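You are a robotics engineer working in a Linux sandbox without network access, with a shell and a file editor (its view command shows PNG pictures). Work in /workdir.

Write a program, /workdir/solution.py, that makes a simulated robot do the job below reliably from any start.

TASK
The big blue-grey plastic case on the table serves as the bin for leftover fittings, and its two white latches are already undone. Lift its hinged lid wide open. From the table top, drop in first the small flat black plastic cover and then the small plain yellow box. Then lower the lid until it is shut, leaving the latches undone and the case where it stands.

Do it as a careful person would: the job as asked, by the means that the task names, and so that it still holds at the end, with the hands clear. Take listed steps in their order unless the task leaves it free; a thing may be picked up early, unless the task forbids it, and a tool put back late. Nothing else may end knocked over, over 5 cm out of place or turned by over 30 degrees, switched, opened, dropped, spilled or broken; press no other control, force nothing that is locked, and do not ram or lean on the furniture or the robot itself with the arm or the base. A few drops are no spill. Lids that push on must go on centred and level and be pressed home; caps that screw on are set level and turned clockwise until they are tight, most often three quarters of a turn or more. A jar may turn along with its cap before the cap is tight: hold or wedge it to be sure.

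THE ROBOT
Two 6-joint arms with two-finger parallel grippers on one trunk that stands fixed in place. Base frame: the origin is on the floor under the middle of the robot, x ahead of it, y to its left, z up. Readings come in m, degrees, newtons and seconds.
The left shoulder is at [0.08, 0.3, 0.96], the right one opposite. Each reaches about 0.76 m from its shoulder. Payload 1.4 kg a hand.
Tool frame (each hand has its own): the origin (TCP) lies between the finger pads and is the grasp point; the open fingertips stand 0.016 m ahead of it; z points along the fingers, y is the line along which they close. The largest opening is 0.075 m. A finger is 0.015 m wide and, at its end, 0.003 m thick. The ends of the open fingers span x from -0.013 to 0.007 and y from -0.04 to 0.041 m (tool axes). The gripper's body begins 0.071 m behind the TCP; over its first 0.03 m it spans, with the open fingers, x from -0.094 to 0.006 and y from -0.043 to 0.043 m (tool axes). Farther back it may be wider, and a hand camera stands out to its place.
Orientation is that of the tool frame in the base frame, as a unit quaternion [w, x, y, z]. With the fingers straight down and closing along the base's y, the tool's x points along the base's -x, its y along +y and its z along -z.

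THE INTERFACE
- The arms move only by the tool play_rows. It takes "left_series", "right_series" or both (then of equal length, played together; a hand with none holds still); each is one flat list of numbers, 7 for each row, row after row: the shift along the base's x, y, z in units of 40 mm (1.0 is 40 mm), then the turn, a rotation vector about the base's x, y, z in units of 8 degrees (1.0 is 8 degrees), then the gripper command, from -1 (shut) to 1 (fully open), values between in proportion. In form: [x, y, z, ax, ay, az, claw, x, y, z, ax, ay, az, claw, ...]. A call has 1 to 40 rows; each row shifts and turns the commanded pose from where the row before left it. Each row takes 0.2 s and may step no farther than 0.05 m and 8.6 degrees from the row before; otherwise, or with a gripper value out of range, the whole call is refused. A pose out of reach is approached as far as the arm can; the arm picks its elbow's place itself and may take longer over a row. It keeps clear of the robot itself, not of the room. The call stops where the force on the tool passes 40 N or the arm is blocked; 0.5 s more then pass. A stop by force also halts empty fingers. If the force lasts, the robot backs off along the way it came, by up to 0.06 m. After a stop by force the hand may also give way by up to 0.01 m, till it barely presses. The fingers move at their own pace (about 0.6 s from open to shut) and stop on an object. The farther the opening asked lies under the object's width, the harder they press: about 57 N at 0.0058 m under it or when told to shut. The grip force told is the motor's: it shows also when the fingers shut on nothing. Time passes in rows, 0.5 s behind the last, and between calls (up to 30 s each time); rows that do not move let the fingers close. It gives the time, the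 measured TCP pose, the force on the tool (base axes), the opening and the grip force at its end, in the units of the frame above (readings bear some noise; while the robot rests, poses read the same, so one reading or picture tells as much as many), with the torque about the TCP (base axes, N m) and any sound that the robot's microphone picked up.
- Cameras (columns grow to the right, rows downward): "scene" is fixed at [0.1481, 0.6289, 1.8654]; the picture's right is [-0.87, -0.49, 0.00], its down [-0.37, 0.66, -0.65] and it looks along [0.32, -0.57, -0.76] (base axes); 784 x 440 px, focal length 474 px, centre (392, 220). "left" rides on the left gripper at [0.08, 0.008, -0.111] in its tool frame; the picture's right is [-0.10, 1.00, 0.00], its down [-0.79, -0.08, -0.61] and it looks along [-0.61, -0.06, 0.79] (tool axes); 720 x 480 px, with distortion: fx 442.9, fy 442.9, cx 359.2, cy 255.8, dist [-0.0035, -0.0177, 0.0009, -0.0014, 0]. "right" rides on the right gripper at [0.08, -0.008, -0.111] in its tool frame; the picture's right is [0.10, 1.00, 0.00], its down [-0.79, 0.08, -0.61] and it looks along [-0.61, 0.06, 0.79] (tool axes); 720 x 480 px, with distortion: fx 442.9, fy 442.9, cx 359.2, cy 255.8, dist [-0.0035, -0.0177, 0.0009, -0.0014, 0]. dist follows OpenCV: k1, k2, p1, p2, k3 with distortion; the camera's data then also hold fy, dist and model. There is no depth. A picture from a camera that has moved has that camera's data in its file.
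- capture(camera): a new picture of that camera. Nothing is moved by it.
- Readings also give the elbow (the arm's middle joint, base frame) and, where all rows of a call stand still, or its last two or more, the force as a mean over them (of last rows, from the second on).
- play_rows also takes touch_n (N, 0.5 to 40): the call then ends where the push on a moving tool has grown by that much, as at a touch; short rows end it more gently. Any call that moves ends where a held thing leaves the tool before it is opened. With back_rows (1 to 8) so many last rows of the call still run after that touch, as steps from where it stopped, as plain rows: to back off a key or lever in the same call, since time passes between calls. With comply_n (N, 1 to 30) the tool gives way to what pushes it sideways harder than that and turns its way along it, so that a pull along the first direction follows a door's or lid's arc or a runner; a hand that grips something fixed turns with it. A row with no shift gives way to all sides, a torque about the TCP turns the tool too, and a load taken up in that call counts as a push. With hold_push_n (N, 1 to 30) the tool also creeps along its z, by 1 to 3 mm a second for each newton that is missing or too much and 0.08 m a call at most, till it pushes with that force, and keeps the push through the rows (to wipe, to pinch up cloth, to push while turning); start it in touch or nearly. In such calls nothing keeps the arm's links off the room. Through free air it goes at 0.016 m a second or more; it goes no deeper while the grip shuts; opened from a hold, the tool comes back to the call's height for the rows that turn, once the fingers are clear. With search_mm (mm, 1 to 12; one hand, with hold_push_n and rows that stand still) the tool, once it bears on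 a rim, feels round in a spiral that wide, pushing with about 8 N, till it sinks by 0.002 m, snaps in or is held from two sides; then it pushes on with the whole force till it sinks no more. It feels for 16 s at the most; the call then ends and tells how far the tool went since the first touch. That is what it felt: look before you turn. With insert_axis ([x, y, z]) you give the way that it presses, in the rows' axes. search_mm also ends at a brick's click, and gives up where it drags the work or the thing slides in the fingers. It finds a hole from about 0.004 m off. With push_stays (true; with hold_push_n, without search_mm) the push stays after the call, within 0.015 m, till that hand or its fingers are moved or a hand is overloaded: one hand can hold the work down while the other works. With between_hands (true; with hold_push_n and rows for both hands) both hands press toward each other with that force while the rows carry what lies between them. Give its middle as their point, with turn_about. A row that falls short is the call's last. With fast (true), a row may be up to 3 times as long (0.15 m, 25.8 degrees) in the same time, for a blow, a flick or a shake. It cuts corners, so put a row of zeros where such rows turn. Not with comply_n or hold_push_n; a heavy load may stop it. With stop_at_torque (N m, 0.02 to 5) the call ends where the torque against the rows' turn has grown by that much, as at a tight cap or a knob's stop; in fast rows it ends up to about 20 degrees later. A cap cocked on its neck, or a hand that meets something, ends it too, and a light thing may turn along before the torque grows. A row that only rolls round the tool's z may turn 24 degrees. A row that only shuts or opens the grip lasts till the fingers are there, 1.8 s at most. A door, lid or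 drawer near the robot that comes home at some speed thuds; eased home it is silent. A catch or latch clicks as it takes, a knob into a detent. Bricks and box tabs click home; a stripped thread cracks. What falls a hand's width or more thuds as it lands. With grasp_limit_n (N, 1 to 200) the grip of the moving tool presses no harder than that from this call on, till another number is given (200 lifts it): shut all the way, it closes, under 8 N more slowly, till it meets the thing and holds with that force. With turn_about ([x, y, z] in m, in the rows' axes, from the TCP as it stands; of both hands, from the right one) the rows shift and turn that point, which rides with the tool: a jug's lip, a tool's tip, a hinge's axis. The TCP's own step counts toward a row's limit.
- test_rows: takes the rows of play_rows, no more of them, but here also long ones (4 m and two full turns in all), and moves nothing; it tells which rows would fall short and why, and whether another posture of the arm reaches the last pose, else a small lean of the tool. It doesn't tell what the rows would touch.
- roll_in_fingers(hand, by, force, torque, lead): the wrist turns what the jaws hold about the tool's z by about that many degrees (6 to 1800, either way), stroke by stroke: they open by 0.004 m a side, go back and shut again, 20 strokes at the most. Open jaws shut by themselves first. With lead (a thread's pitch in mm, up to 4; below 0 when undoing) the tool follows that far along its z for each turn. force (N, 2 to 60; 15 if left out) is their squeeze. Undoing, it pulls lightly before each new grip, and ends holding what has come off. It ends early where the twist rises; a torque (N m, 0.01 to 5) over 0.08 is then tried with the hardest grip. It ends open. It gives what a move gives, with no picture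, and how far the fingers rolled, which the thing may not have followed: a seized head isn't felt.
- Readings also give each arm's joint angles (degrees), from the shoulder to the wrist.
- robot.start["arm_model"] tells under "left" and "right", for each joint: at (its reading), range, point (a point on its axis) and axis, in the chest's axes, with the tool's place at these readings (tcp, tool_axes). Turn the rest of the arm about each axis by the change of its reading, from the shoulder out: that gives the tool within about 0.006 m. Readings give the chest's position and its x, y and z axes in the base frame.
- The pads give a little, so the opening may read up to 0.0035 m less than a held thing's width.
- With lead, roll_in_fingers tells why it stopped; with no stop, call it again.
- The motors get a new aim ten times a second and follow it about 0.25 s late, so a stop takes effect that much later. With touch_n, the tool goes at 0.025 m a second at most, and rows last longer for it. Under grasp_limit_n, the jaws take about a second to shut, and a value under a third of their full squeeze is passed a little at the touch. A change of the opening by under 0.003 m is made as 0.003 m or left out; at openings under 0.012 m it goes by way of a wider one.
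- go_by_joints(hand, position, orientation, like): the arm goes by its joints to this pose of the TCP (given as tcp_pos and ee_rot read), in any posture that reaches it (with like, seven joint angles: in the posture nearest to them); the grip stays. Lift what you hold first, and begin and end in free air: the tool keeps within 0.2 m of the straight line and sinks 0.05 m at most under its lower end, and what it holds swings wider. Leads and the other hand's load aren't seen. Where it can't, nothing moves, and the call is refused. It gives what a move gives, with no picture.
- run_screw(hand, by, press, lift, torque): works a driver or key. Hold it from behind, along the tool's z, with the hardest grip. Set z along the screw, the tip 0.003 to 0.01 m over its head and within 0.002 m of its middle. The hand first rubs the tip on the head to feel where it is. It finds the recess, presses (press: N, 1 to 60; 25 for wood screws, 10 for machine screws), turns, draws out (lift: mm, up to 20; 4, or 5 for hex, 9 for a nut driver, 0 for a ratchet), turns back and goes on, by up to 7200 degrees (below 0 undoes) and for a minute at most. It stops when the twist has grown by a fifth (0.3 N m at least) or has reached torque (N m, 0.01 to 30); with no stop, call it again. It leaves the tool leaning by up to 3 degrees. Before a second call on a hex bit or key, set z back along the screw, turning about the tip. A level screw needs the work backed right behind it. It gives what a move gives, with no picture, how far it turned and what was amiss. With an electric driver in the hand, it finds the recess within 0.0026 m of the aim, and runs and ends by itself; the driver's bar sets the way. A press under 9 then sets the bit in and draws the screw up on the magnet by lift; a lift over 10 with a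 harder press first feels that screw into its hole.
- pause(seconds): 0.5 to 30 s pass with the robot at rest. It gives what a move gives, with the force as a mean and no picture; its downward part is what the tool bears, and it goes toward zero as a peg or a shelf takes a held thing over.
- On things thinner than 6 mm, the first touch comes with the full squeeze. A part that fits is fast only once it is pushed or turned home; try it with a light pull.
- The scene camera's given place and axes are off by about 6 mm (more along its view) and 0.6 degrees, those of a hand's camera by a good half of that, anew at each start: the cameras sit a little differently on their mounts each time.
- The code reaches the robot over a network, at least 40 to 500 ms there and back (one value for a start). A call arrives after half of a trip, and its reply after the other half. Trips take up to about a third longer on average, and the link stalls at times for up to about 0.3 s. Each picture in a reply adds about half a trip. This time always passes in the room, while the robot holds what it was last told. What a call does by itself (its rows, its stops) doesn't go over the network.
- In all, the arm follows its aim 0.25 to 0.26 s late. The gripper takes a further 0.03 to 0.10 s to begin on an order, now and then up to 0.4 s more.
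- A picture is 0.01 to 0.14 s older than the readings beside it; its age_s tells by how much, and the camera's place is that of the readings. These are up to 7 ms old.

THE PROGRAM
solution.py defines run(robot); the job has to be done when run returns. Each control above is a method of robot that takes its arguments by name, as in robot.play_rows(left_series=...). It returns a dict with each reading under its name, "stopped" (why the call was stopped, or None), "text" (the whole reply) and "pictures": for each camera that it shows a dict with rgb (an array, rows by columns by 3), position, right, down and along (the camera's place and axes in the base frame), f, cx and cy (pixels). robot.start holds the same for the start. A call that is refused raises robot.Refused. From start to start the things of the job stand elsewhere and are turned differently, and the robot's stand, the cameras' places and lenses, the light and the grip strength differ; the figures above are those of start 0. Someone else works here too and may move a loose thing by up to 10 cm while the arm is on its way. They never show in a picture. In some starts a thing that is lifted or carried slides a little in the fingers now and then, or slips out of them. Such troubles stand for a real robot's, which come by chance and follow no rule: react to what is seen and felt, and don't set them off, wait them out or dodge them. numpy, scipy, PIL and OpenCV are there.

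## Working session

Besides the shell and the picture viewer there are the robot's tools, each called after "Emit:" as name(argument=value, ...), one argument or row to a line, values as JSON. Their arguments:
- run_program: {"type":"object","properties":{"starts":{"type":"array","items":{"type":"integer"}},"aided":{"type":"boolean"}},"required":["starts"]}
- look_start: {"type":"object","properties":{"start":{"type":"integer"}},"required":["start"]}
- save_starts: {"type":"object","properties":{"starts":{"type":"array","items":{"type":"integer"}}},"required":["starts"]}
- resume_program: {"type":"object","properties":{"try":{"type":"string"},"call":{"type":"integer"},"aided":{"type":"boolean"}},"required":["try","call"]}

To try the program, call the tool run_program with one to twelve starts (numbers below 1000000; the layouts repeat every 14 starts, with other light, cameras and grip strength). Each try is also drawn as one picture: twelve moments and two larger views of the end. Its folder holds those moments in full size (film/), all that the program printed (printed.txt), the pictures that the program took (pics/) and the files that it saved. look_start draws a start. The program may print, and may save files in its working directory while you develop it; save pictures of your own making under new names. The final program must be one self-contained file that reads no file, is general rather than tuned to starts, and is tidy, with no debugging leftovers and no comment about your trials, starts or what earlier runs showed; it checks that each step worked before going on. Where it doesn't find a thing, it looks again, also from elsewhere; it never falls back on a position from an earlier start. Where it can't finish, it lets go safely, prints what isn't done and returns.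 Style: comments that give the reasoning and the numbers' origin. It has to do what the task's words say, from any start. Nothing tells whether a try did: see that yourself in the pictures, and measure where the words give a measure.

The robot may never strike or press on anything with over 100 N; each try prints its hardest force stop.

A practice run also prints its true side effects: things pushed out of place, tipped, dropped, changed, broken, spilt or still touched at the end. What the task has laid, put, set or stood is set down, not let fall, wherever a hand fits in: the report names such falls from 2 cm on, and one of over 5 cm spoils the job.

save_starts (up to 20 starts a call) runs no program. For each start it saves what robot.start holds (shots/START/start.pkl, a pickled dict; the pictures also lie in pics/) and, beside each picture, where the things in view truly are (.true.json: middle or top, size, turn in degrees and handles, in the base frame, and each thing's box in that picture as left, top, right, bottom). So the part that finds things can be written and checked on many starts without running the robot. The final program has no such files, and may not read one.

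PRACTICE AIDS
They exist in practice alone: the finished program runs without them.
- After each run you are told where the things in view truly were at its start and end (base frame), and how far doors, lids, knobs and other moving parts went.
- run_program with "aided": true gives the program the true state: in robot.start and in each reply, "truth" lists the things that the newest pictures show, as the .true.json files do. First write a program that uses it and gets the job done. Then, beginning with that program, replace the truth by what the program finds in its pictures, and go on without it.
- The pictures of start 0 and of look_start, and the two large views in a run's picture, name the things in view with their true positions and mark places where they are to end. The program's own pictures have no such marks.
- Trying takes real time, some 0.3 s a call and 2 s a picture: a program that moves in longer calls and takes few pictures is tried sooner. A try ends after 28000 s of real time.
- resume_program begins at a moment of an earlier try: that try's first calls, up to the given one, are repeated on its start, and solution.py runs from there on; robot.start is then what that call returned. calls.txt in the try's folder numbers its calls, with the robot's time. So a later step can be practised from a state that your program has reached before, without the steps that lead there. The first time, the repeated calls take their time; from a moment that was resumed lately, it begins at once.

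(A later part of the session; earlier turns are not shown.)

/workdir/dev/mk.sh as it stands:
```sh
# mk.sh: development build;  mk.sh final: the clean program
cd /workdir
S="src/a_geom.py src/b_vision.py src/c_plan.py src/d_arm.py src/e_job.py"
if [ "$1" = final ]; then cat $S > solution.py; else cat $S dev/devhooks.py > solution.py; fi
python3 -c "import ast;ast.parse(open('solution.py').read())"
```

```bash
cd /workdir && cat src/b_vision.py; cat dev/devhooks.py
```

```text
# ---------------------------------------------------------------- pictures

def colour_maps(rgb):
    """For each colour sought, a map that steps up by about 1 from the table onto such a thing.

    Blue and black are logarithms, so that the brightness of the light drops out; the 12 grey
    levels that are added keep the grain of dark parts small. Yellow pales in bright light, so its
    lack of blue is steadier in grey levels: 30 to 140 of them, against the table's 15 at most.
    Black plastic is some 8 % bluer than a shadow on the table, which can be just as dark."""
    levels = cv2.GaussianBlur(rgb.astype(np.float32), (0, 0), 0.8) + 12
    red, green, blue = levels.transpose(2, 0, 1)
    grey = (blue < 1.2 * red) & (green > np.median(green))  # table, walls and floor show the cast
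    if grey.any():
        levels = levels / np.median(levels[grey] / green[grey, None], 0)
    red, green, blue = levels.transpose(2, 0, 1)
    bluish = np.clip(np.log(blue / red), -0.12, 0.3) / 0.25
    coolness = np.clip(cv2.GaussianBlur(np.log(blue**2 / red / green) / 2, (0, 0), 1.2), -0.07, 0.04)
    dark_grey = np.log(levels.min(2) / levels.max(2) ** 2) / 0.6
    return {"blue": bluish,
            "dark blue": bluish - 0.6 * np.log(red),
            "yellow": np.clip((np.minimum(red, green) - blue - 8) / 70, 0, 1),
            "black": dark_grey + 9 * coolness}


class View:
    """A picture without distortion. `free` marks where the robot does not hide the scene."""

    def __init__(self, picture, name, q):
        self.name, self.q = name, q
        axes = np.array([picture["right"], picture["down"], picture["along"]]).T
        self.pose = self.told = Pose(Rotation.from_matrix(axes).as_matrix(), picture["position"])
        self.focal = np.array([picture["f"], picture.get("fy", picture["f"])])
        self.centre = np.array([picture["cx"], picture["cy"]]) - 0.5  # arrays count pixel centres
        rgb = np.asarray(picture["rgb"])
        if "dist" in picture:
            lens = np.r_[np.c_[np.diag(self.focal), self.centre], [Z]]
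            maps = cv2.initUndistortRectifyMap(lens, np.array(picture["dist"], float), None, lens,
                                               rgb.shape[1::-1], cv2.CV_32FC1)
            rgb = cv2.remap(rgb, *maps, cv2.INTER_LINEAR, borderMode=cv2.BORDER_REPLICATE)
        self.maps = colour_maps(rgb)
        self.free = np.pad(np.ones(np.subtract(rgb.shape[:2], 2), np.float32), 1)

    def project(self, points):
        seen = self.pose.inv()(points)
        return seen[..., :2] / np.maximum(seen[..., 2:], 1e-3) * self.focal + self.centre

    def hide(self, points):
        """Mask the hull of these points, and 6 pixels round it."""
        if self.pose.inv()(points)[:, 2].max() > 0.02:
            hull = cv2.convexHull(np.clip(self.project(points), -5e3, 5e3).astype(np.int32))
            cv2.fillConvexPoly(self.free, hull, 0)
            cv2.polylines(self.free, [hull], True, 0, 12)

    def shows(self, pixels):
        return sample(self.free, pixels) > 0.99


def sample(image, pixels):
    return map_coordinates(image, [pixels[..., 1], pixels[..., 0]], order=1, mode="nearest")


def ray_depths(boxes, eye, targets):
    """For each box, how far along each ray (1 is at its target) the ray enters it."""
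    depths = []
    for b in boxes:
        start, way = b.pose.inv()(eye), (targets - eye) @ b.pose.rot + 1e-12
        half = b.half - 0.3 * b.radius  # a sharp box that reaches as far as the rounded edges do
        ends = np.array([(-half - start) / way, (half - start) / way])
        enter, leave = ends.min(0).max(-1), ends.max(0).min(-1)
        depths.append(np.where((0 < enter) & (enter < leave), enter, np.inf))
    return np.array(depths)


def outline(boxes, eye, spacing):
    """Points on the visible borders of the marked boxes, and the way to the marked side."""
    points, normals, owners = [], [], []
    for index, b in enumerate(boxes):
        seen_from, core = b.pose.inv()(eye), b.half - b.radius
        for along, signs in itertools.product(range(3), itertools.product((-1, 1), repeat=2)):
            across = [(along + 1) % 3, (along + 2) % 3]
            facing = signs * seen_from[across] > b.half[across]
            count = int(2 * core[along] / spacing + 0.5)
            if facing.sum() != 1 or not count:  # a border has just one of its two faces in view
                continue
            edge = np.zeros((count, 3))
            edge[:, along] = np.linspace(-1, 1, 2 * count + 1)[1::2] * core[along]
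            edge[:, across] = signs * core[across]
            out = np.cross(edge[0] - seen_from, np.eye(3)[along])
            out *= np.sign(out[across] @ signs) / np.linalg.norm(out)
            points += list(b.pose(edge + b.radius * out))
            normals += [b.pose.rot @ out] * count
            owners += [index] * count
    points, normals, owners = np.array(points), np.array(normals), np.array(owners)
    # Rays 2 mm to either side tell whether the border is in view, and whether the colour changes.
    marked = np.array([b.marked for b in boxes] + [False])
    background = [np.full(len(points), 1e9)]
    inner, outer = (np.r_[ray_depths(boxes, eye, points + side * normals), background]
                    for side in (-0.002, 0.002))
    keep = (inner.argmin(0) == owners) & (outer.min(0) > 0.9) & (marked[outer.argmin(0)] != marked[owners])
    return points[keep], (normals * np.where(marked[owners], -1, 1)[:, None])[keep]


# The bends of a shut finger's border as its own camera sees it, measured in the tool's axes.
FINGER_OUTLINE = 1e-3 * np.array([(5.5, 18.4, -36.1), (6.1, 7.3, -10.9), (5.3, 3.3, 16.5),
                                  (7.1, -0.4, 11.9), (-4.2, -0.6, 11.9), (-34.1, -0.1, -26.9)])


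def finger_outline(opening, eye, spacing):
    points, inward = [], []
    for side in (-1, 1):
        bends = (FINGER_OUTLINE + opening / 2 * Y) * (1, side, 1)
        for a, b in zip(bends, bends[1:]):
            count = max(3, int(np.linalg.norm(b - a) / spacing))
            normal = np.cross(b - a, a - eye)
            points += list(np.linspace(a, b, count + 2)[1:-1])
            inward += [normal * np.sign(normal @ (bends.mean(0) - a)) / np.linalg.norm(normal)] * count
    return np.array(points), np.array(inward)


def projected_outline(view, shape, pose, spacing):
    """A shape's border in this pose: its own points, their pixels, and the way in from each."""
    points, inward = shape(pose.inv()(view.pose.pos), spacing)
    ahead = (view.pose.inv() @ pose)(points)[:, 2] > 0.03
    points, inward = points[ahead], inward[ahead]
    pixels = view.project(pose(points))
    inward = view.project(pose(points + 1e-3 * inward)) - pixels
    return points, pixels, inward / (np.linalg.norm(inward, axis=1, keepdims=True) + 1e-9)


def find_edges(view, colour, pixels, inward, band):
    """Where the colour rises most within `band` pixels of each point, by how much, and if in view."""
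    offsets = np.arange(-band - 2, band + 2.1, 0.5)
    lines = pixels[:, None] + offsets[:, None] * inward[:, None]
    sideways = inward[:, None, ::-1] * (1.5, -1.5)
    profile = np.mean([sample(view.maps[colour], lines + k * sideways) for k in (-1, 0, 1)], 0)
    free = view.shows(lines)
    free = free[:, 8:] & free[:, :-8]  # the rise is taken over 4 pixels, the width of a soft edge
    rise, offsets = (profile[:, 8:] - profile[:, :-8]) * free, offsets[4:-4]
    peak = offsets[(rise * (1 - 0.3 * (offsets / band) ** 2)).argmax(1)]  # rather the nearer edge
    rise *= abs(offsets - peak[:, None]) <= 2
    strength = rise.max(1)
    crest = np.maximum(rise - 0.7 * strength[:, None], 1e-9)
    return crest @ offsets / crest.sum(1), strength, free[:, len(offsets) // 2]


# `matches` counts the border's points that lie on an edge, `share` is their part of those in view,
# and `weight` is the information (inverse covariance) that the picture gives about the pose.
Fit = namedtuple("Fit", "pose matches share weight")


def refine(view, colour, shape, pose, expected, spread, spacing):
    """Pull the outline onto the picture's edges by Gauss-Newton steps, in a narrowing band."""
    nudges, pull = np.diag([1e-4] * 3 + [1e-2] * 3), np.linalg.inv(spread)
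    for band in (12, 9, 7, 5, 3, 3):
        points, pixels, inward = projected_outline(view, shape, pose, spacing)
        if len(points) < 8:
            return Fit(pose, 0, 0, None)
        miss, strength, seen = find_edges(view, colour, pixels, inward, band)
        slopes = ((view.project(pose.moved(nudges)(points)) - pixels) * inward).sum(2).T / nudges.sum(1)
        step = np.zeros(6)
        for _ in range(4):
            # Rises under 0.08 are grain. A clear edge counts as good to 2.5 pixels, since its
            # neighbours err alike, and one far from the others' fit belongs to something else.
            trust = np.clip((strength - 0.08) / 0.25, 0, 1) / 2.5**2
            trust /= (1 + ((miss - slopes @ step) / (0.4 * band)) ** 2) ** 2
            weight = slopes.T * trust @ slopes
            step = np.linalg.solve(weight + pull, slopes.T @ (trust * miss) + pull @ pose.step_to(expected))
        pose = pose.moved(step)
    matches = int((seen & (strength > 0.15) & (abs(miss - slopes @ step) < 2)).sum())
    return Fit(pose, matches, matches / max(seen.sum(), 1), weight)


def fit_outline(view, colour, shape, expected, spread, spacing, tries=5):
    """The pose near `expected` (covariance `spread`) in which the shape best explains the picture.

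    Refining only reaches 12 pixels, so it also begins from the best of many random poses."""
    points, _, inward = projected_outline(view, shape, expected, 2 * spacing)
    guesses = [expected]
    if len(points):
        steps = np.random.default_rng(0).multivariate_normal(np.zeros(6), 1.5 * spread, 4000)
        pixels = view.project(expected.moved(steps)(points))
        soft = cv2.GaussianBlur(view.maps[colour], (0, 0), 3)
        inside, outside = pixels + 7 * inward, pixels - 7 * inward
        rise = np.minimum(sample(soft, inside) - sample(soft, outside), 1)
        score = (rise * view.shows(inside) * view.shows(outside)).sum(1)
        for _ in range(tries):
            best = score.argmax()
            guesses.append(expected.moved(steps[best]))
            score[np.linalg.norm(pixels - pixels[best], axis=2).mean(1) < 8] = -np.inf
    fits = [refine(view, colour, shape, guess, expected, spread, spacing) for guess in guesses]
    best = max(fits, key=lambda fit: fit.matches)
    return refine(view, colour, shape, best.pose, expected, spread, spacing)


# A grid over all that the arms reach, from well in front of the robot's own black stand on.
GRID = 0.005
GRID_X, GRID_Y = np.meshgrid(np.arange(0.25, 1.0, GRID), np.arange(-0.55, 0.65, GRID))


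def from_above(view, colour, height):
    """A colour map as it would look from straight above if all of it lay at this height."""
    points = shift(GRID_X, GRID_Y, height).pos
    pixels = view.project(points)
    return points, sample(view.maps[colour], pixels), view.shows(pixels)


def spot_case(view):
    """A first guess of the case's pose: the blue patch of its size with the least blue round it."""
    points, blue, free = from_above(view, "blue", TABLE + 0.1)
    blue = np.where(free, np.clip(2 * blue - 1, -1, 1), 0).astype(np.float32)
    cells = shift(*np.meshgrid(*[np.arange(-60, 61) * GRID] * 2), 0).pos
    guesses = []
    for yaw in range(0, 180, 5):
        beyond = (abs(turn(Z, -yaw)(cells)) - case_body()[0].half).max(-1)
        pattern = np.select([beyond <= 0, beyond <= 0.04], [1, -1]).astype(np.float32)
        score = cv2.filter2D(blue, -1, pattern, borderType=cv2.BORDER_CONSTANT)
        middle = points.reshape(-1, 3)[score.argmax()] * (1, 1, 0) + TABLE * Z
        faces_robot = turn(Z, yaw)(Y) @ (middle - BASES["right"]) > 0  # else its tab is out of reach
        guesses.append((score.max(), shift(*middle) @ turn(Z, yaw if faces_robot else yaw - 180)))
    return max(guesses, key=lambda guess: guess[0])[1]


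def contrasts(view, thing, poses, half):
    """For boxes in these poses: how well the thing's colour ends at their borders (1 at best)."""
    middle = view.project(poses.pos)[..., None, :]
    arms = (view.project(poses(np.diag(half))) - view.project(poses(-np.diag(half)))) / 2
    # A small box shows as a hexagon: two sides run along each axis, set off by the other two.
    crossed = arms[..., None, 0] * arms[..., None, :, 1] - arms[..., None, 1] * arms[..., None, :, 0]
    sides = np.sign(crossed) @ arms
    rim = np.concatenate([sign * sides + part * arms for sign in (-1, 1) for part in (-0.6, 0, 0.6)], -2)
    inside, outside = middle + 0.75 * rim, middle + 1.25 * rim
    rise = sample(view.maps[thing.colour], inside) - sample(view.maps[thing.colour], outside)
    rise = np.minimum(rise / thing.contrast, 1) * view.shows(inside) * view.shows(outside)
    length = np.tile(np.linalg.norm(arms, axis=-1), 6)
    return (rise * length).sum(-1) / length.sum(-1)


# A thing in full view scores SURE even if its shadow spoils one long side, a third of its border.
# Half of the border is worth another look.
Sighting = namedtuple("Sighting", "score box")
LIKELY, SURE = 0.55, 0.7


def spot_thing(view, thing, scenery):
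    """The best match for the thing at rest on the table, or None if nothing looks like it."""
    guesses = []
    for half in map(np.array, thing.rests):
        points, shade, free = from_above(view, thing.colour, TABLE + half[2])
        stands_out = shade - cv2.blur(shade, (21, 21)) > thing.contrast / 2  # from the 10 cm round it
        points = points[free & stands_out]
        points = points[(ray_depths(scenery, view.pose.pos, points).min(0) > 1)
                        & (distances(scenery, points) > half[1])
                        & (np.linalg.norm(points - view.pose.pos, axis=1) < 0.45)]
        if not len(points):
            continue
        index, yaw = combinations(range(len(points)), range(0, 180, 15))
        poses = Pose(pos=points[index]) @ turn(Z, yaw)
        score = contrasts(view, thing, poses, half)
        for _ in range(5):  # other turns at one place count too: their outlines can be much alike
            best = score.argmax()
            if score[best] > LIKELY:
                guesses.append(Sighting(score[best], Box(poses[best], half, thing.radius, True)))
            nearby = np.linalg.norm(poses.pos - poses.pos[best], axis=1) < 0.04
            score[nearby & (turned_apart(yaw, yaw[best]) <= 30)] = 0
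    guesses.sort(key=lambda guess: -guess.score)
    sightings = [examine(view, thing, guess.box, 0.006) for guess in guesses[:10]]
    return max((seen for seen in sightings if seen.score > LIKELY), key=lambda seen: seen.score, default=None)


def examine(view, thing, guess, doubt):
    """Fit the thing's outline near a guess. The score counts matched edge and contrast alike.

    A shadow or a highlight at its border makes it seem nearer or farther, while the arm's errors
< truncated lines 276-277 >
... sight is taken back."""
    shape = partial(outline, [guess._replace(pose=Pose())])
    spread = np.diag([doubt, doubt, 0.004, 0.7, 0.7, 12]) ** 2  # height and tilt: the camera's error
    fit = fit_outline(view, thing.colour, shape, guess.pose, spread, 0.003)
    matched = fit.matches / max(len(projected_outline(view, shape, fit.pose, 0.003)[0]), 1)
    sight, afloat = fit.pose.pos - view.pose.pos, fit.pose.pos[2] - guess.half[2] - TABLE
    place = fit.pose.pos + sight * sight[2] / (sight @ sight) * (np.clip(afloat, -0.005, 0.005) - afloat)
    level = Pose(pos=place) @ turn(Z, yaw_of(fit.pose))
    return Sighting((matched + contrasts(view, thing, fit.pose, guess.half)) / 2, guess._replace(pose=level))


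def grounded(b):
    """The box at the height at which it rests on the table."""
    return b._replace(pose=shift(0, 0, TABLE + b.half[2] - b.pose.pos[2]) @ b.pose)


def turned_apart(yaw, other):
    """A box looks the same after half a turn."""
    return abs((yaw - other + 90) % 180 - 90)


def same_place(a, b, within=0.02):
    """Whether two sightings can be of one box at rest; each is good to about 5 mm and 3 degrees."""
    x, y, *_, yaw = a.pose.step_to(b.pose)
    return (a.half == b.half).all() and np.hypot(x, y) < within and turned_apart(yaw, 0) < 12


# ---------------------------------------------------------------- what is where

class Estimate:
    """A Kalman filter over the case's place and the errors of the cameras' mounts and the joints."""

    CASE = slice(0, 3)  # x, y and yaw
    MOUNT = {"scene": slice(3, 9), "left": slice(9, 15), "right": slice(15, 21)}
    JOINTS = {"left": slice(21, 27), "right": slice(27, 33)}

    def __init__(self):
        # The case's doubt is that of spot_case. The mounts' errors are the given ones, and those
        # of the joints add up to the given 2 to 6 degrees at the hand.
        scene_camera, hand_camera = [0.006] * 3 + [0.6] * 3, [0.0022] * 3 + [0.35] * 3
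        joints = [1, 1.5, 1.5, 2.5, 2.5, 2.5]
        self.sigma = np.array([0.025, 0.025, 4] + scene_camera + 2 * hand_camera + 2 * joints)
        self.state, self.spread = np.zeros(len(self.sigma)), np.diag(self.sigma**2)

    def case(self, state=None):
        x, y, yaw = (self.state if state is None else state)[self.CASE]
        return shift(x, y, TABLE) @ turn(Z, yaw)

    def offsets(self, hand):
        """What to add to an arm's readings to get its true joint angles."""
        return self.state[self.JOINTS[hand]]

    def guess_case(self, pose):
        self.state[self.CASE] = *pose.pos[:2], yaw_of(pose)
        self.spread[self.CASE] = self.spread[:, self.CASE] = 0
        self.loosen(self.CASE, self.sigma[self.CASE])

    def loosen(self, part, sigmas):
        self.spread[part, part] += np.diag(sigmas) ** 2

    def loosen_case(self):
        """Working the lid may nudge the case by a few millimetres."""
        self.loosen(self.CASE, [0.003, 0.003, 0.8])

    def camera(self, view, state):
        """Where the camera truly was for this view, going by this state."""
        pose = view.told @ Pose().moved(state[self.MOUNT[view.name]])
        if view.name in self.JOINTS:
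            true = forward(view.name, view.q + state[self.JOINTS[view.name]])
            pose = true @ forward(view.name, view.q).inv() @ pose
        return pose

    def correct(self, view):
        view.pose = self.camera(view, self.state)

    def learn(self, view, colour, shapes, where, spacing, least_share):
        """Fit each shape near the pose where(state), and correct the state by the one that fits best.

        Returns that shape's key, or None if none of them fits."""
        self.correct(view)
        expected = where(self.state)

        def apparent(state):
            return expected.step_to(view.pose @ self.camera(view, state).inv() @ where(state))

        slopes = np.array([apparent(self.state + n) / n.sum() for n in np.diag(self.sigma / 100)]).T
        spread = slopes @ self.spread @ slopes.T + np.diag([0.001] * 3 + [0.15] * 3) ** 2  # model error
        tries = 5 if len(shapes) == 1 else 1
        fits = {key: fit_outline(view, colour, shape, expected, spread, spacing, tries)
                for key, shape in shapes.items()}
        scores = {key: fit.matches * fit.share for key, fit in fits.items()}
        best = median_low(key for key in scores if scores[key] >= 0.96 * max(scores.values()))
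        fit = fits[best]
        if fit.matches < 40 or fit.share < least_share:
            return None
        gain = self.spread @ slopes.T @ np.linalg.inv(spread)
        remaining = np.linalg.inv(np.linalg.inv(spread) + fit.weight)
        self.state += gain @ expected.step_to(fit.pose)
        self.spread -= gain @ (spread - remaining) @ gain.T
        self.correct(view)
        return best

    def see_fingers(self, view, opening):
        """The fingers in a hand's own picture tell how its camera sits; False if they don't fit."""
        def tool(state):
            return forward(view.name, view.q + state[self.JOINTS[view.name]])

        shapes = {opening: partial(finger_outline, opening)}
        return self.learn(view, "black", shapes, tool, 0.003, 0.55) is not None

    def see_case(self, view, lid_angles):
        """The one of these lid angles at which the view shows the case, or None."""
        if view.name in self.JOINTS:
            self.loosen(self.JOINTS[view.name], [0.2] * 6)  # their errors change with the posture
        self.loosen(self.CASE, [0.0005, 0.0005, 0.1])
        spacing = 7 * np.linalg.norm(self.case().pos - view.pose.pos) / view.focal[0]  # 7 pixels
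        shapes = {angle: partial(outline, case_body() + case_lid(angle)) for angle in lid_angles}
        # Seen at a glancing angle the lid mirrors the wall and is only darker than it, not bluer.
        # Shadows are darker too, so darkness is the second choice and has to fit better.
        for colour, least_share in (("blue", 0.55), ("dark blue", 0.7)):
            angle = self.learn(view, colour, shapes, self.case, spacing, least_share)
            if angle is not None:
                return angle
        return None


# ======== development wrappers
import pickle, os, json, traceback
np.set_printoptions(precision=1,suppress=True,linewidth=170)
SHOTS=[]; TRUTH={}; LAST={}
FORCE=json.load(open('/workdir/dev/force.json'))
_log=open('log.txt','w')
def note(*a): print(*a,file=_log,flush=True)
def mm(d): return np.r_[d[:3]*1e3,d[3:]]
def lidnow(): return TRUTH.get('hinge case lid',{}).get('now')
class Spy:
    def __init__(s,r): s._r=r; s.calls=0
    def __getattr__(s,n):
        f=getattr(s._r,n)
        if n not in('capture','play_rows','pause'): return f
        def g(**k):
            rep=f(**k); LAST['reply']=rep; s.calls+=1
            for t in rep.get('truth') or []: TRUTH[t['name']]=t
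            if n=='play_rows':
                LAST['force']=np.array(rep[('left' if 'left_series' in k else 'right')+'_wrist_force'])
                if rep['stopped'] or 'out of reach' in rep['text']: note('STOP',s.calls,rep['stopped'],'|',[l for l in rep['text'].split('\n') if 'reach' in l or 'stopped' in l])
            return rep
        return g
def wrap(owner,name):
    def deco(f):
        old=getattr(owner,name) if owner else globals()[name]
        def new(*a,**k): return f(old,*a,**k)
        setattr(owner,name,new) if owner else globals().__setitem__(name,new)
    return deco
_cm=colour_maps
def colour_maps(rgb): LAST['rgb']=rgb; return _cm(rgb)
def paint(view,boxes,col):
    im=view.canvas; pts,px,_=projected_outline(view,partial(outline,boxes),Pose(),0.004)
    for uv in px[view.shows(px)]: cv2.circle(im,(int(round(uv[0])),int(round(uv[1]))),1,col,-1)
    cv2.imwrite(f'v{view.number:02d}.jpg',im)
@wrap(Job,'picture')
def _(old,job,name):
    view=old(job,name); pic=dict(LAST['reply']['pictures'][name]); pic['rgb']=cv2.imencode('.png',np.asarray(pic['rgb']))[1]
    SHOTS.append(dict(pic=pic,name=name,q=view.q,state=job.estimate.state.copy(),spread=job.estimate.spread.copy(),lid=job.lid,
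        arms={h:(a.q,a.opening) for h,a in job.arms.items()},truth=dict(TRUTH),call=job.robot.calls))
    im=LAST['rgb'][...,::-1].copy(); im[view.free==0]=im[view.free==0]//4*3+np.array([0,0,20],np.uint8)
    view.canvas,view.number=im,len(SHOTS); cv2.imwrite(f'v{view.number:02d}.jpg',im); LAST['job']=job
    return view
@wrap(None,'fit_outline')
def _(old,view,colour,*a,**k):
    f=old(view,colour,*a,**k); LAST.setdefault('fits',[]).append((colour,f.matches,round(float(f.share),2))); return f
@wrap(Job,'sees_case')
def _(old,job,view,lid_angles=None):
    LAST['fits']=[]
    if FORCE.get('blind')==view.name and len(SHOTS)<3 or FORCE.get('blind2') and len(SHOTS)<3: ok=False
    else: ok=old(job,view,lid_angles)
    b=max(LAST['fits'],key=lambda f:f[1]*f[2],default=('',0,0))
    note('LOOK',view.number,view.name,'seen',round(float(job.lid),1) if ok else None,'true',lidnow(),b[2],b[0],b[1])
    paint(view,placed(job.case(),case_body()+case_lid(job.lid or 0)),(0,255,0) if ok else (0,0,255)); return ok
def _true(thing):
    t=TRUTH.get({'black':'stay cover','yellow':'bit box'}[thing.colour]); c=TRUTH.get('hinge case')
    if t and c: return (shift(*c['centre'][:2],TABLE)@turn(Z,c['yaw'])).inv()@shift(*t['centre'])@turn(Z,t['yaw']),t
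    return None,None
def thing_error(thing,seen):
    b=seen.box; p,t=_true(thing); r=LAST['job'].case().inv()@b.pose
    return (round(float(seen.score),2),round(b.half[2]*2e3),str(np.round(r.pos*1e3).astype(int)),round(yaw_of(r)))+(() if p is None else ('err',str(np.round((r.pos-p.pos)*1e3).astype(int)),round((yaw_of(r)-yaw_of(p)+90)%180-90),t['tilt']))
def true_in_case(thing):
    p,t=_true(thing); return p and (str(np.round(p.pos*1e3).astype(int)),round(yaw_of(p)),t['tilt'],t['foot_top_z'])
@wrap(None,'spot_thing')
def _(old,view,thing,scenery):
    LAST['spotting']=True; seen=old(view,thing,scenery); LAST['spotting']=False
    note('FIND',thing.colour,seen and thing_error(thing,seen))
    if seen: paint(view,[seen.box],(255,0,255))
    return seen
@wrap(None,'examine')
def _(old,view,thing,guess,doubt):
    seen=old(view,thing,guess,doubt)
    if not LAST.get('spotting'): note('PRE',view.number,mm(guess.pose.step_to(seen.box.pose))[[0,1,2,5]],thing_error(thing,seen)); paint(view,[seen.box],(255,0,255))
    return seen
@wrap(Job,'lead')
def _(old,job,arm,hold,start,end,pace):
    LAST['leads']=LAST.get('leads',0)+1
    LAST.setdefault('key',str(round(TRUTH['stay cover']['centre'][0]*1e3)) if 'stay cover' in TRUTH else '')
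    phase='shut' if len(job.in_case)==2 else 'open'; LAST[phase]=LAST.get(phase,0)+1
    if [phase,LAST[phase]] in FORCE.get('fail_lead',{}).get(LAST['key'],[]):
        old(job,arm,hold,start,(start+end)/2,pace); note('INJECTED in lead',hold.__name__,start,end); arm.aim=arm.aim; raise Stopped('injected')
    old(job,arm,hold,start,end,pace); note('lead',LAST['leads'],arm.hand,hold.__name__,round(start,1),round(end,1),mm((job.case()@hold(end)).step_to(arm.pose())),LAST['force'])
@wrap(Job,'choose_grasp')
def _(old,job,thing):
    g,sp=old(job,thing); note('PLAN',g and (g.hand,round(g.cost*1e3),round(sp.cost*1e3),round(g.width*1e3))); return g,sp
@wrap(Job,'grips_something')
def _(old,job,arm):
    r=old(job,arm); note('grip',round(arm.opening*1e3,1),end='') if 0 else note('GRIP',round(arm.opening*1e3,1)); return r
@wrap(Job,'go')
def _(old,job,arm,goal,load=(),**k):
    old(job,arm,goal,load,**k)
    if len(load) and FORCE.get('fail_carry') and not LAST.get('failed_carry'): LAST['failed_carry']=True; note('INJECTED in carry'); raise Stopped('injected')
@wrap(Job,'carry')
def _(old,job,thing,grasp,spot):
    r=old(job,thing,grasp,spot); note('CARRY',r[0],np.round(job.case().inv()(r[1])*1e3)); return r
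@wrap(Job,'reach')
def _(old,job,thing,grasp):
    r=old(job,thing,grasp)
    if job.replan: note('REPLAN')
    elif r is not None: note('AT',grasp.hand,'elbow',round(grasp.way[0,2]),round(job.arms[grasp.hand].q[2]),LAST['force'])
    return r
@wrap(None,'tightness')
def _(old,hand,ways,points,obstacles):
    c=old(hand,ways,points,obstacles)
    if FORCE.get('no_elbow'): c=c-0.001*np.maximum(36-ways[...,2].min(-1),0)+0.002*np.maximum(ways[...,2].min(-1)-25,0)*(hand=='left')*(ways.shape[1]==7)*0.1
    return c
@wrap(Job,'pull_clear')
def _(old,job,thing):
    r=old(job,thing); note('PULL',r); return r
@wrap(Job,'let_go')
def _(old,job):
    note('LET GO',traceback.format_exc().split('\n')[-4:]); old(job)
@wrap(Job,'shut_lid')
def _(old,job):
    old(job)
    if FORCE.get('press'): job.press_lid(); job.measure_lid()
@wrap(Job,'open_lid')
def _(old,job):
    if FORCE.get('only_find'): raise SystemExit
    old(job)
@wrap(Arm,'settle')
def _(old,arm,goal,tolerance=0.0015,rounds=4):
    if rounds!=2: return old(arm,goal,tolerance,rounds)
    p0=arm.pose().pos
    for k in range(2):
        old(arm,goal,tolerance,1); note('DRAG',arm.hand,'asked',(goal.pos-p0)*1e3,'went',(arm.pose().pos-p0)*1e3,'aim-told',(arm.aim.pos-arm.told.pos)*1e3,LAST['force'])
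@wrap(Arm,'play')
def _(old,arm,readings,pace=0.045,**k):
    old(arm,readings,pace,**k)
    job=LAST.get('job')
    if not FORCE.get('watch') or job is None: return
    who=[f.name for f in traceback.extract_stack() if f.name in('enter_cage','leave_cage','lead','lift_by_tab','lower_by_tab','unhook','swing_open','lower_lid','carry','release','approach_tab','set_grip')]
    if not who or 'carry' in who and not len(job.in_case): return
    f=LAST['force']; job.robot.capture(camera='scene'); c=TRUTH['hinge case']
    true=shift(*c['centre'][:2],TABLE)@turn(Z,c['yaw'])
    if 'carry' in who:
        t=TRUTH['bit box']; g=job.holding
        note('WATCH',who[1:],'box',true_in_case(YELLOW_BOX),'planned tilt',g and round(turned_apart(angle_between((arm.pose()@g.held.pose).rot[:,g.held.half.argmax()],Z),0)),'opening',round(arm.opening*1e3,1))
    else:
        note('WATCH',arm.hand,who,'case',np.round(np.array(c['centre'][:2])*1e3),c['yaw'],'lid',lidnow(),'force(case axes)',f@true.rot,'opening',round(arm.opening*1e3,1))
@wrap(Job,'stow_cover')
def _(old,job):
    if not FORCE.get('lid_only'): old(job)
@wrap(Job,'stow')
def _(old,job,thing):
    if not FORCE.get('lid_only'): old(job,thing)
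@wrap(Arm,'set_grip')
def _(old,arm,opening,**k):
    if k.get('grasp_limit_n')!=5 or not FORCE.get('lid_only'): return old(arm,opening,**k)
    job=LAST['job']; job.robot.capture(camera='left'); job.robot.capture(camera='scene'); a=lidnow(); p=arm.pose(); c=TRUTH['hinge case']
    old(arm,opening,**k); job.robot.capture(camera='scene'); b=lidnow()
    note('ENTRY est',round(float(job.lid),1),'true',a,'pinched',b,'hand vs aim',1e3*((job.case()@cage(job.lid)).inv()@p).pos,'off centre mm',round((a-b)*3.84-1e3*(p.inv()@arm.pose()).pos[1]*-1,1),'hand gave',round(1e3*(p.inv()@arm.pose()).pos[1],1),'case',c['centre'][:2],c['yaw'])
_run=run
def run(robot):
    try: _run(Spy(robot))
    except SystemExit: pass
    finally: pickle.dump(dict(shots=SHOTS),open('log.pkl','wb'))
```

```bash
cd /workdir && echo '{}' > dev/force.json && bash dev/mk.sh final && md5sum solution.py && awk 'length>112' solution.py | head; grep -n "open(\|pickle\|truth\|imwrite" solution.py | head; cat src/c_plan.py
```

```text
45d710b2bba92070e5f304d1d4f8ed5c  solution.py
1213:    def swing_open(self):
1250:                self.swing_open()
1466:        self.swing_open()


# ---------------------------------------------------------------- planning

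OTHER = {"left": "right", "right": "left"}
# A waiting arm is folded up and turned outward, clear of the table's things and the other arm.
PARKED = {"left": np.array([35, -15, 85, 80, 0, 0]), "right": np.array([-35, -15, 85, 80, 0, 0])}
TRAVEL = 0.13    # the hand's lowest point goes this high over the table: 3 cm over the case's rim
SLACK = 0.026    # opening beyond a thing's width: each side allows for twice the error of a look
RELEASE = 0.016  # opening beyond its width to let go
PINCH = np.array([-0.003, 0, 0.008])  # the middle of the pads' front half, in the tool's axes


def clearance(hand, q, points, obstacles, margins=0):
    """The least distance from the obstacles of these points of the tool and of the 9 cm thick arm."""
    ends = link_ends(hand, q)
    links = np.concatenate(np.linspace(ends[..., 1:-1, :], ends[..., 2:, :], 7), -2)
    return np.minimum(distances(obstacles, forward(hand, q)(points), margins).min(-1),
                      distances(obstacles, links, margins).min(-1) - 0.045)


def between(start, end, step):
    """Joint angles on the way from start to end, so many degrees apart at most."""
    return np.linspace(start, end, int(abs(end - start).max() / step) + 2)[1:]


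def straight(start, end):
    """Poses on the straight way from start to end, 1 cm and 3 degrees apart at most."""
    step = start.step_to(end)
    count = int(max(np.linalg.norm(step[:3]) / 0.01, np.linalg.norm(step[3:]) / 3)) + 1
    return start.moved(np.linspace(0 * step, step, count + 1)[1:])


def detours(hand, start, end, points, obstacles, margins):
    """Ways from start to end that keep these margins, the shortest first: direct, or by one more place."""
    def free(q):
        return clearance(hand, q, points, obstacles, margins) >= 0

    if free(between(start, end, 2)).all():
        yield [end]
    rng, count = np.random.default_rng(0), 3000
    vias = (start + (end - start) * rng.uniform(0, 1, (count, 1))
            + rng.normal(0, 1, (count, 6)) * rng.uniform(3, 30, (count, 1)))
    vias = vias[(joint_room(vias) > 0) & free(vias)]
    length = np.linalg.norm(vias - start, axis=1) + np.linalg.norm(vias - end, axis=1)
    for via in vias[length.argsort()]:
        if free(np.r_[between(start, via, 2), between(via, end, 2)]).all():
            yield [via, end]


def route(hand, start, end, points, obstacles):
    """Joint angles to pass on a free way from start to end.

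    Lag and the joints' errors may each put the hand off by over 1 cm. So the way keeps 4 cm from each
    obstacle, and failing that 2 cm; where one of its ends is nearer, it may come about as near."""
    at_ends = [clearance(hand, np.array([start, end]), points, [b]).min() for b in obstacles]
    for margins in (np.minimum(at_ends, 0.04), min(0.02, *at_ends)):
        if way := next(detours(hand, start, end, points, obstacles, margins - 0.003), None):
            return way
    raise Trouble(f"there is no free way for the {hand} arm")


def raised(hand, q, points):
    """The arm swung up about its shoulder alone, until these points are at the height of travel."""
    for _ in range(3):
        tool = forward(hand, q)
        lacking = np.maximum(TABLE + TRAVEL - tool(points)[..., 2].min(-1), 0)
        reach = np.linalg.norm((tool.pos - BASES[hand])[..., :2], axis=-1)
        q = q - np.degrees(lacking / reach)[..., None] * np.eye(6)[1]
    return q


def way_out(hand, poses, back, points):
    """Joint angles from each pose back along the fingers (three), then up to travel (four more)."""
    near = [inverse(hand, poses @ shift(0, 0, -part * back)) for part in (0, 0.5, 1)]
    return np.stack(near + list(np.linspace(near[-1], raised(hand, near[-1], points), 5)[1:]), -2)


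def tightness(hand, ways, points, obstacles):
    """A cost in metres for ways within 22 mm of an obstacle or 5 degrees of a joint's limit, or with
    the elbow bent by under 36 degrees, which leaves less than 2 cm of reach for corrections.

    It is over 1 for those that cannot be taken: within 5 mm, or beyond a limit."""
    room = joint_room(ways).min(-1)
    points = np.broadcast_to(points, (len(ways), *points.shape[-2:]))
    free, near = np.zeros(len(ways)), room > -5
    free[near] = clearance(hand, ways[near], points[near, None], obstacles).min(-1)
    lacking = np.maximum([0.022 - free, 5 - room, 36 - ways[..., 2].min(-1)], 0)
    return (2, 0.002, 0.001) @ lacking + (free < 0.005) + (room < 0)


def best_plan(plan, low, high, count):
    """Random search in a box of parameters, each round nearer to the best of the round before.

    `plan` gives arrays with one entry for each set of parameters; the first holds the costs."""
    rng = np.random.default_rng(0)
    choices = rng.uniform(low, high, (count, len(low)))
    for scale in (0.12, 0.08, 0.05, 0.03):
        elite = choices[plan(choices)[0].argsort()[:6]]
        nearby = np.repeat(elite, 25, 0) + scale * np.subtract(high, low) * rng.normal(size=(150, len(low)))
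        choices = np.clip(np.r_[elite, nearby], low, high)
    results = plan(choices)
    return [each[results[0].argmin()] for each in results]


def wrist_turns(hand, targets, lean, side, roll):
    """Tool orientations by the wrist's own three turns, for an arm that points at the targets."""
    x, y, _ = np.moveaxis(targets - BASES[hand], -1, 0)
    return pointing(np.degrees(np.arctan2(y, x)), lean, 0) @ turn(X, side) @ turn(Z, roll)


def viewpoint(hand, target, scenery, unlike, rng):
    """A cost and joint angles from which the hand's camera sees the target.

    Best is a steep view with a straight wrist, 30 degrees or more from a camera at `unlike`.
    A little chance in the cost makes a second look differ from the first."""
    lean, side, roll, distance = rng.uniform((0, -40, -90, 0.24), (60, 40, 90, 0.32), (1500, 4)).T
    tools = wrist_turns(hand, target, lean, side, roll)
    sight = (tools @ turn(Y, -22))(Z)  # into the middle of the picture's part above the fingers
    eyes = target - distance[:, None] * sight
    q = inverse(hand, Pose(tools.rot, eyes - tools(CAMERA)))
    obstacles = scenery + [CLUTTER] + arm_boxes(OTHER[hand], PARKED[OTHER[hand]])
    fine = (joint_room(q) > 3) & (clearance(hand, q, hand_points(OPENING), obstacles) > 0.02)
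    hidden = sum(ray_depths(scenery, target + 0.03 * aside, eyes).min(0) < 1 for aside in (X, Y, -X, -Y))
    cost = abs(angle_between(sight, -Z) - 20) + 0.1 * (abs(side) + abs(roll)) + 20 * hidden
    if unlike is not None:
        cost += 3 * np.maximum(30 - angle_between(sight, target - unlike), 0)
    cost = np.where(fine, cost + rng.uniform(0, 10, len(cost)), np.inf)
    return cost.min(), q[cost.argmin()]


def angle_between(ways, other):
    return np.degrees(np.arctan2(np.linalg.norm(np.cross(ways, other), axis=-1), ways @ other))


# `held` is the thing's box in the tool's axes, and `way` leads from the pose out and up.
Grasp = namedtuple("Grasp", "cost hand pose opening width held way")
Spot = namedtuple("Spot", "cost way")


def scrapes_table(poses, points):
    """Whether any part of the hand but the fingers' ends comes within 12 mm of the table."""
    return poses(points[points[:, 2] < -0.03])[..., 2].min(-1) < TABLE + 0.012


def pinch(hand, resting, yaw, obstacles):
    """This hand's best grasp across one pair of sides of a box on the table."""
    length, width, height = 2 * abs(turn(Z, yaw)(resting.half))
    points = hand_points(width + SLACK)
    top_part = max(height / 2 - 0.028, 0)  # a tall box is taken 28 mm under its top

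    def plan(choices):
        tilt, side, twist, along = choices.T
        poses = (resting.pose @ turn(Z, yaw) @ shift(along, 0, top_part)
                 @ turn(Z, twist) @ turn(X, side) @ pointing(0, tilt, 0) @ shift(*-PINCH))
        poses = shift(0, 0, np.maximum(TABLE + 0.002 - poses(points)[..., 2].min(-1), 0)) @ poses
        held = poses.inv() @ resting.pose
        load = surface(resting._replace(pose=held))
        back = np.minimum(FINGERTIP + 0.015 - load[..., 2].min(-1), 0.06)  # 15 mm clear of the box
        loaded = np.concatenate([np.broadcast_to(points, (len(load), *points.shape)), load], 1)
        ways = way_out(hand, poses, back, loaded)
        cost = tightness(hand, ways, loaded, obstacles) + scrapes_table(poses, points)
        # A tilt about the line of closing does little harm; a skew or off-centre grip does more.
        return cost + abs(choices) @ (0.0003, 0.003, 0.001, 0.6), poses, held, ways

    limits = np.array([60, 8, 12, max(length / 2 - 0.016, 0)])
    cost, pose, held, way = best_plan(plan, -limits, limits, 600)
    return Grasp(cost, hand, pose, width + SLACK, width, resting._replace(pose=held), way)


def grasps(hand, resting, obstacles):
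    """All the ways in which this hand can pinch a box on the table."""
    found = [pinch(hand, resting, yaw, obstacles) for yaw in (0, 90, 180, 270)
             if 2 * abs(turn(Z, yaw)(resting.half))[1] + SLACK <= OPENING]
    return [grasp for grasp in found if grasp.cost < 1]


def pulls(resting, on_table, obstacles):
    """The short shifts along the table that give a hand more room over the box, the best first.

    The table's edges run along the base's axes, so the rectangle round places where something
    has stood is table for certain; the box's middle stays in that."""
    heading, length = combinations(range(0, 360, 15), (0.035, 0.07))
    shifts = length[:, None] * turn(Z, heading)(X)
    ends = resting.pose.pos + shifts
    safe = (abs(ends - np.clip(ends, np.min(on_table, 0), np.max(on_table, 0)))[:, :2] < 0.003).all(1)
    safe &= distances(obstacles, surface(resting) + shifts[:, None]).min(1) > 0.005
    body = 0.07 * Z  # where the gripper's body would be
    gain = distances(obstacles, ends + body) - distances(obstacles, resting.pose(body))
    return [shifts[index] for index in (-gain).argsort() if safe[index] and gain[index] > 0.015]


def touch(hand, resting, pull, obstacles):
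    """This hand's best way to set its shut fingertips on a box's top and draw it along."""
    points = hand_points(0)

    def plan(choices):
        lean, side, roll, along = choices.T
        tops = resting.pose(resting.half * Z + along[:, None] * X)
        poses = Pose(wrist_turns(hand, tops, lean, side, roll).rot, tops) @ shift(0, 0, -FINGERTIP)
        ways = [way_out(hand, shift(*part * pull) @ poses, 0.06, points) for part in (0, 0.5, 1)]
        cost = tightness(hand, np.concatenate(ways, 1), points, obstacles) + scrapes_table(poses, points)
        return cost + abs(choices) @ (0.0003, 0.0006, 0.0001, 0.6), poses, ways[0]

    along = resting.half[0] - 0.012
    cost, pose, way = best_plan(plan, (-10, -50, -110, -along), (65, 50, 110, along), 600)
    return Grasp(cost, hand, pose, 0, 0, None, way)


def best_drag(resting, on_table, obstacles):
    """The best shift that a hand can give a flat box and its way to do so, or two Nones."""
    if resting.half[2] < resting.half[0]:  # a tall box would tip
        for pull in pulls(resting, on_table, obstacles)[:6]:
            plan = min((touch(hand, resting, pull, obstacles) for hand in BASES), key=lambda plan: plan.cost)
            if plan.cost < 1:
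                return pull, plan
    return None, None


def spot_in_case(grasp, case, obstacles):
    """Where in the case to let go of a box held like this, so that it lies down after a short fall.

    It may be dropped in, so the fall counts only a third against room for the hand and a sure grasp.
    On its end it would hold the lid up: it tips from a tilt of 28 degrees on, and 50 allow for
    landing on the uneven fittings."""
    hand, held = grasp.hand, grasp.held
    points = np.vstack([hand_points(grasp.width + RELEASE), surface(held)])

    def plan(choices):
        x, y, lean, side, roll, gap = choices.T
        targets = case(np.c_[x, y, 0 * x])
        tools = Pose(wrist_turns(hand, targets, lean, side, roll).rot, targets)
        tools = shift(0, 0, TABLE + CONTENTS + 0.003 + gap - tools(points)[..., 2].min(-1)) @ tools
        ways, let_go = way_out(hand, tools, 0.035, points), tools @ held.pose
        fall = let_go.pos[:, 2] - TABLE - CONTENTS - held.half.min()
        tilt = turned_apart(angle_between(let_go.rot[..., held.half.argmax()], Z), 0)
        lies_on_finger = abs(tools.rot[:, 2, 1]) > 0.6  # it slides off a pad over 53 degrees
        cost = fall / 3 + 0.002 * np.maximum(50 - tilt, 0) + lies_on_finger
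        return cost + tightness(hand, ways, points, obstacles), ways

    # The tool stays about 5 cm inside the walls.
    return Spot(*best_plan(plan, (-0.14, -0.09, -10, -55, -115, 0), (0.14, 0.09, 65, 55, 115, 0.06), 2000))
```

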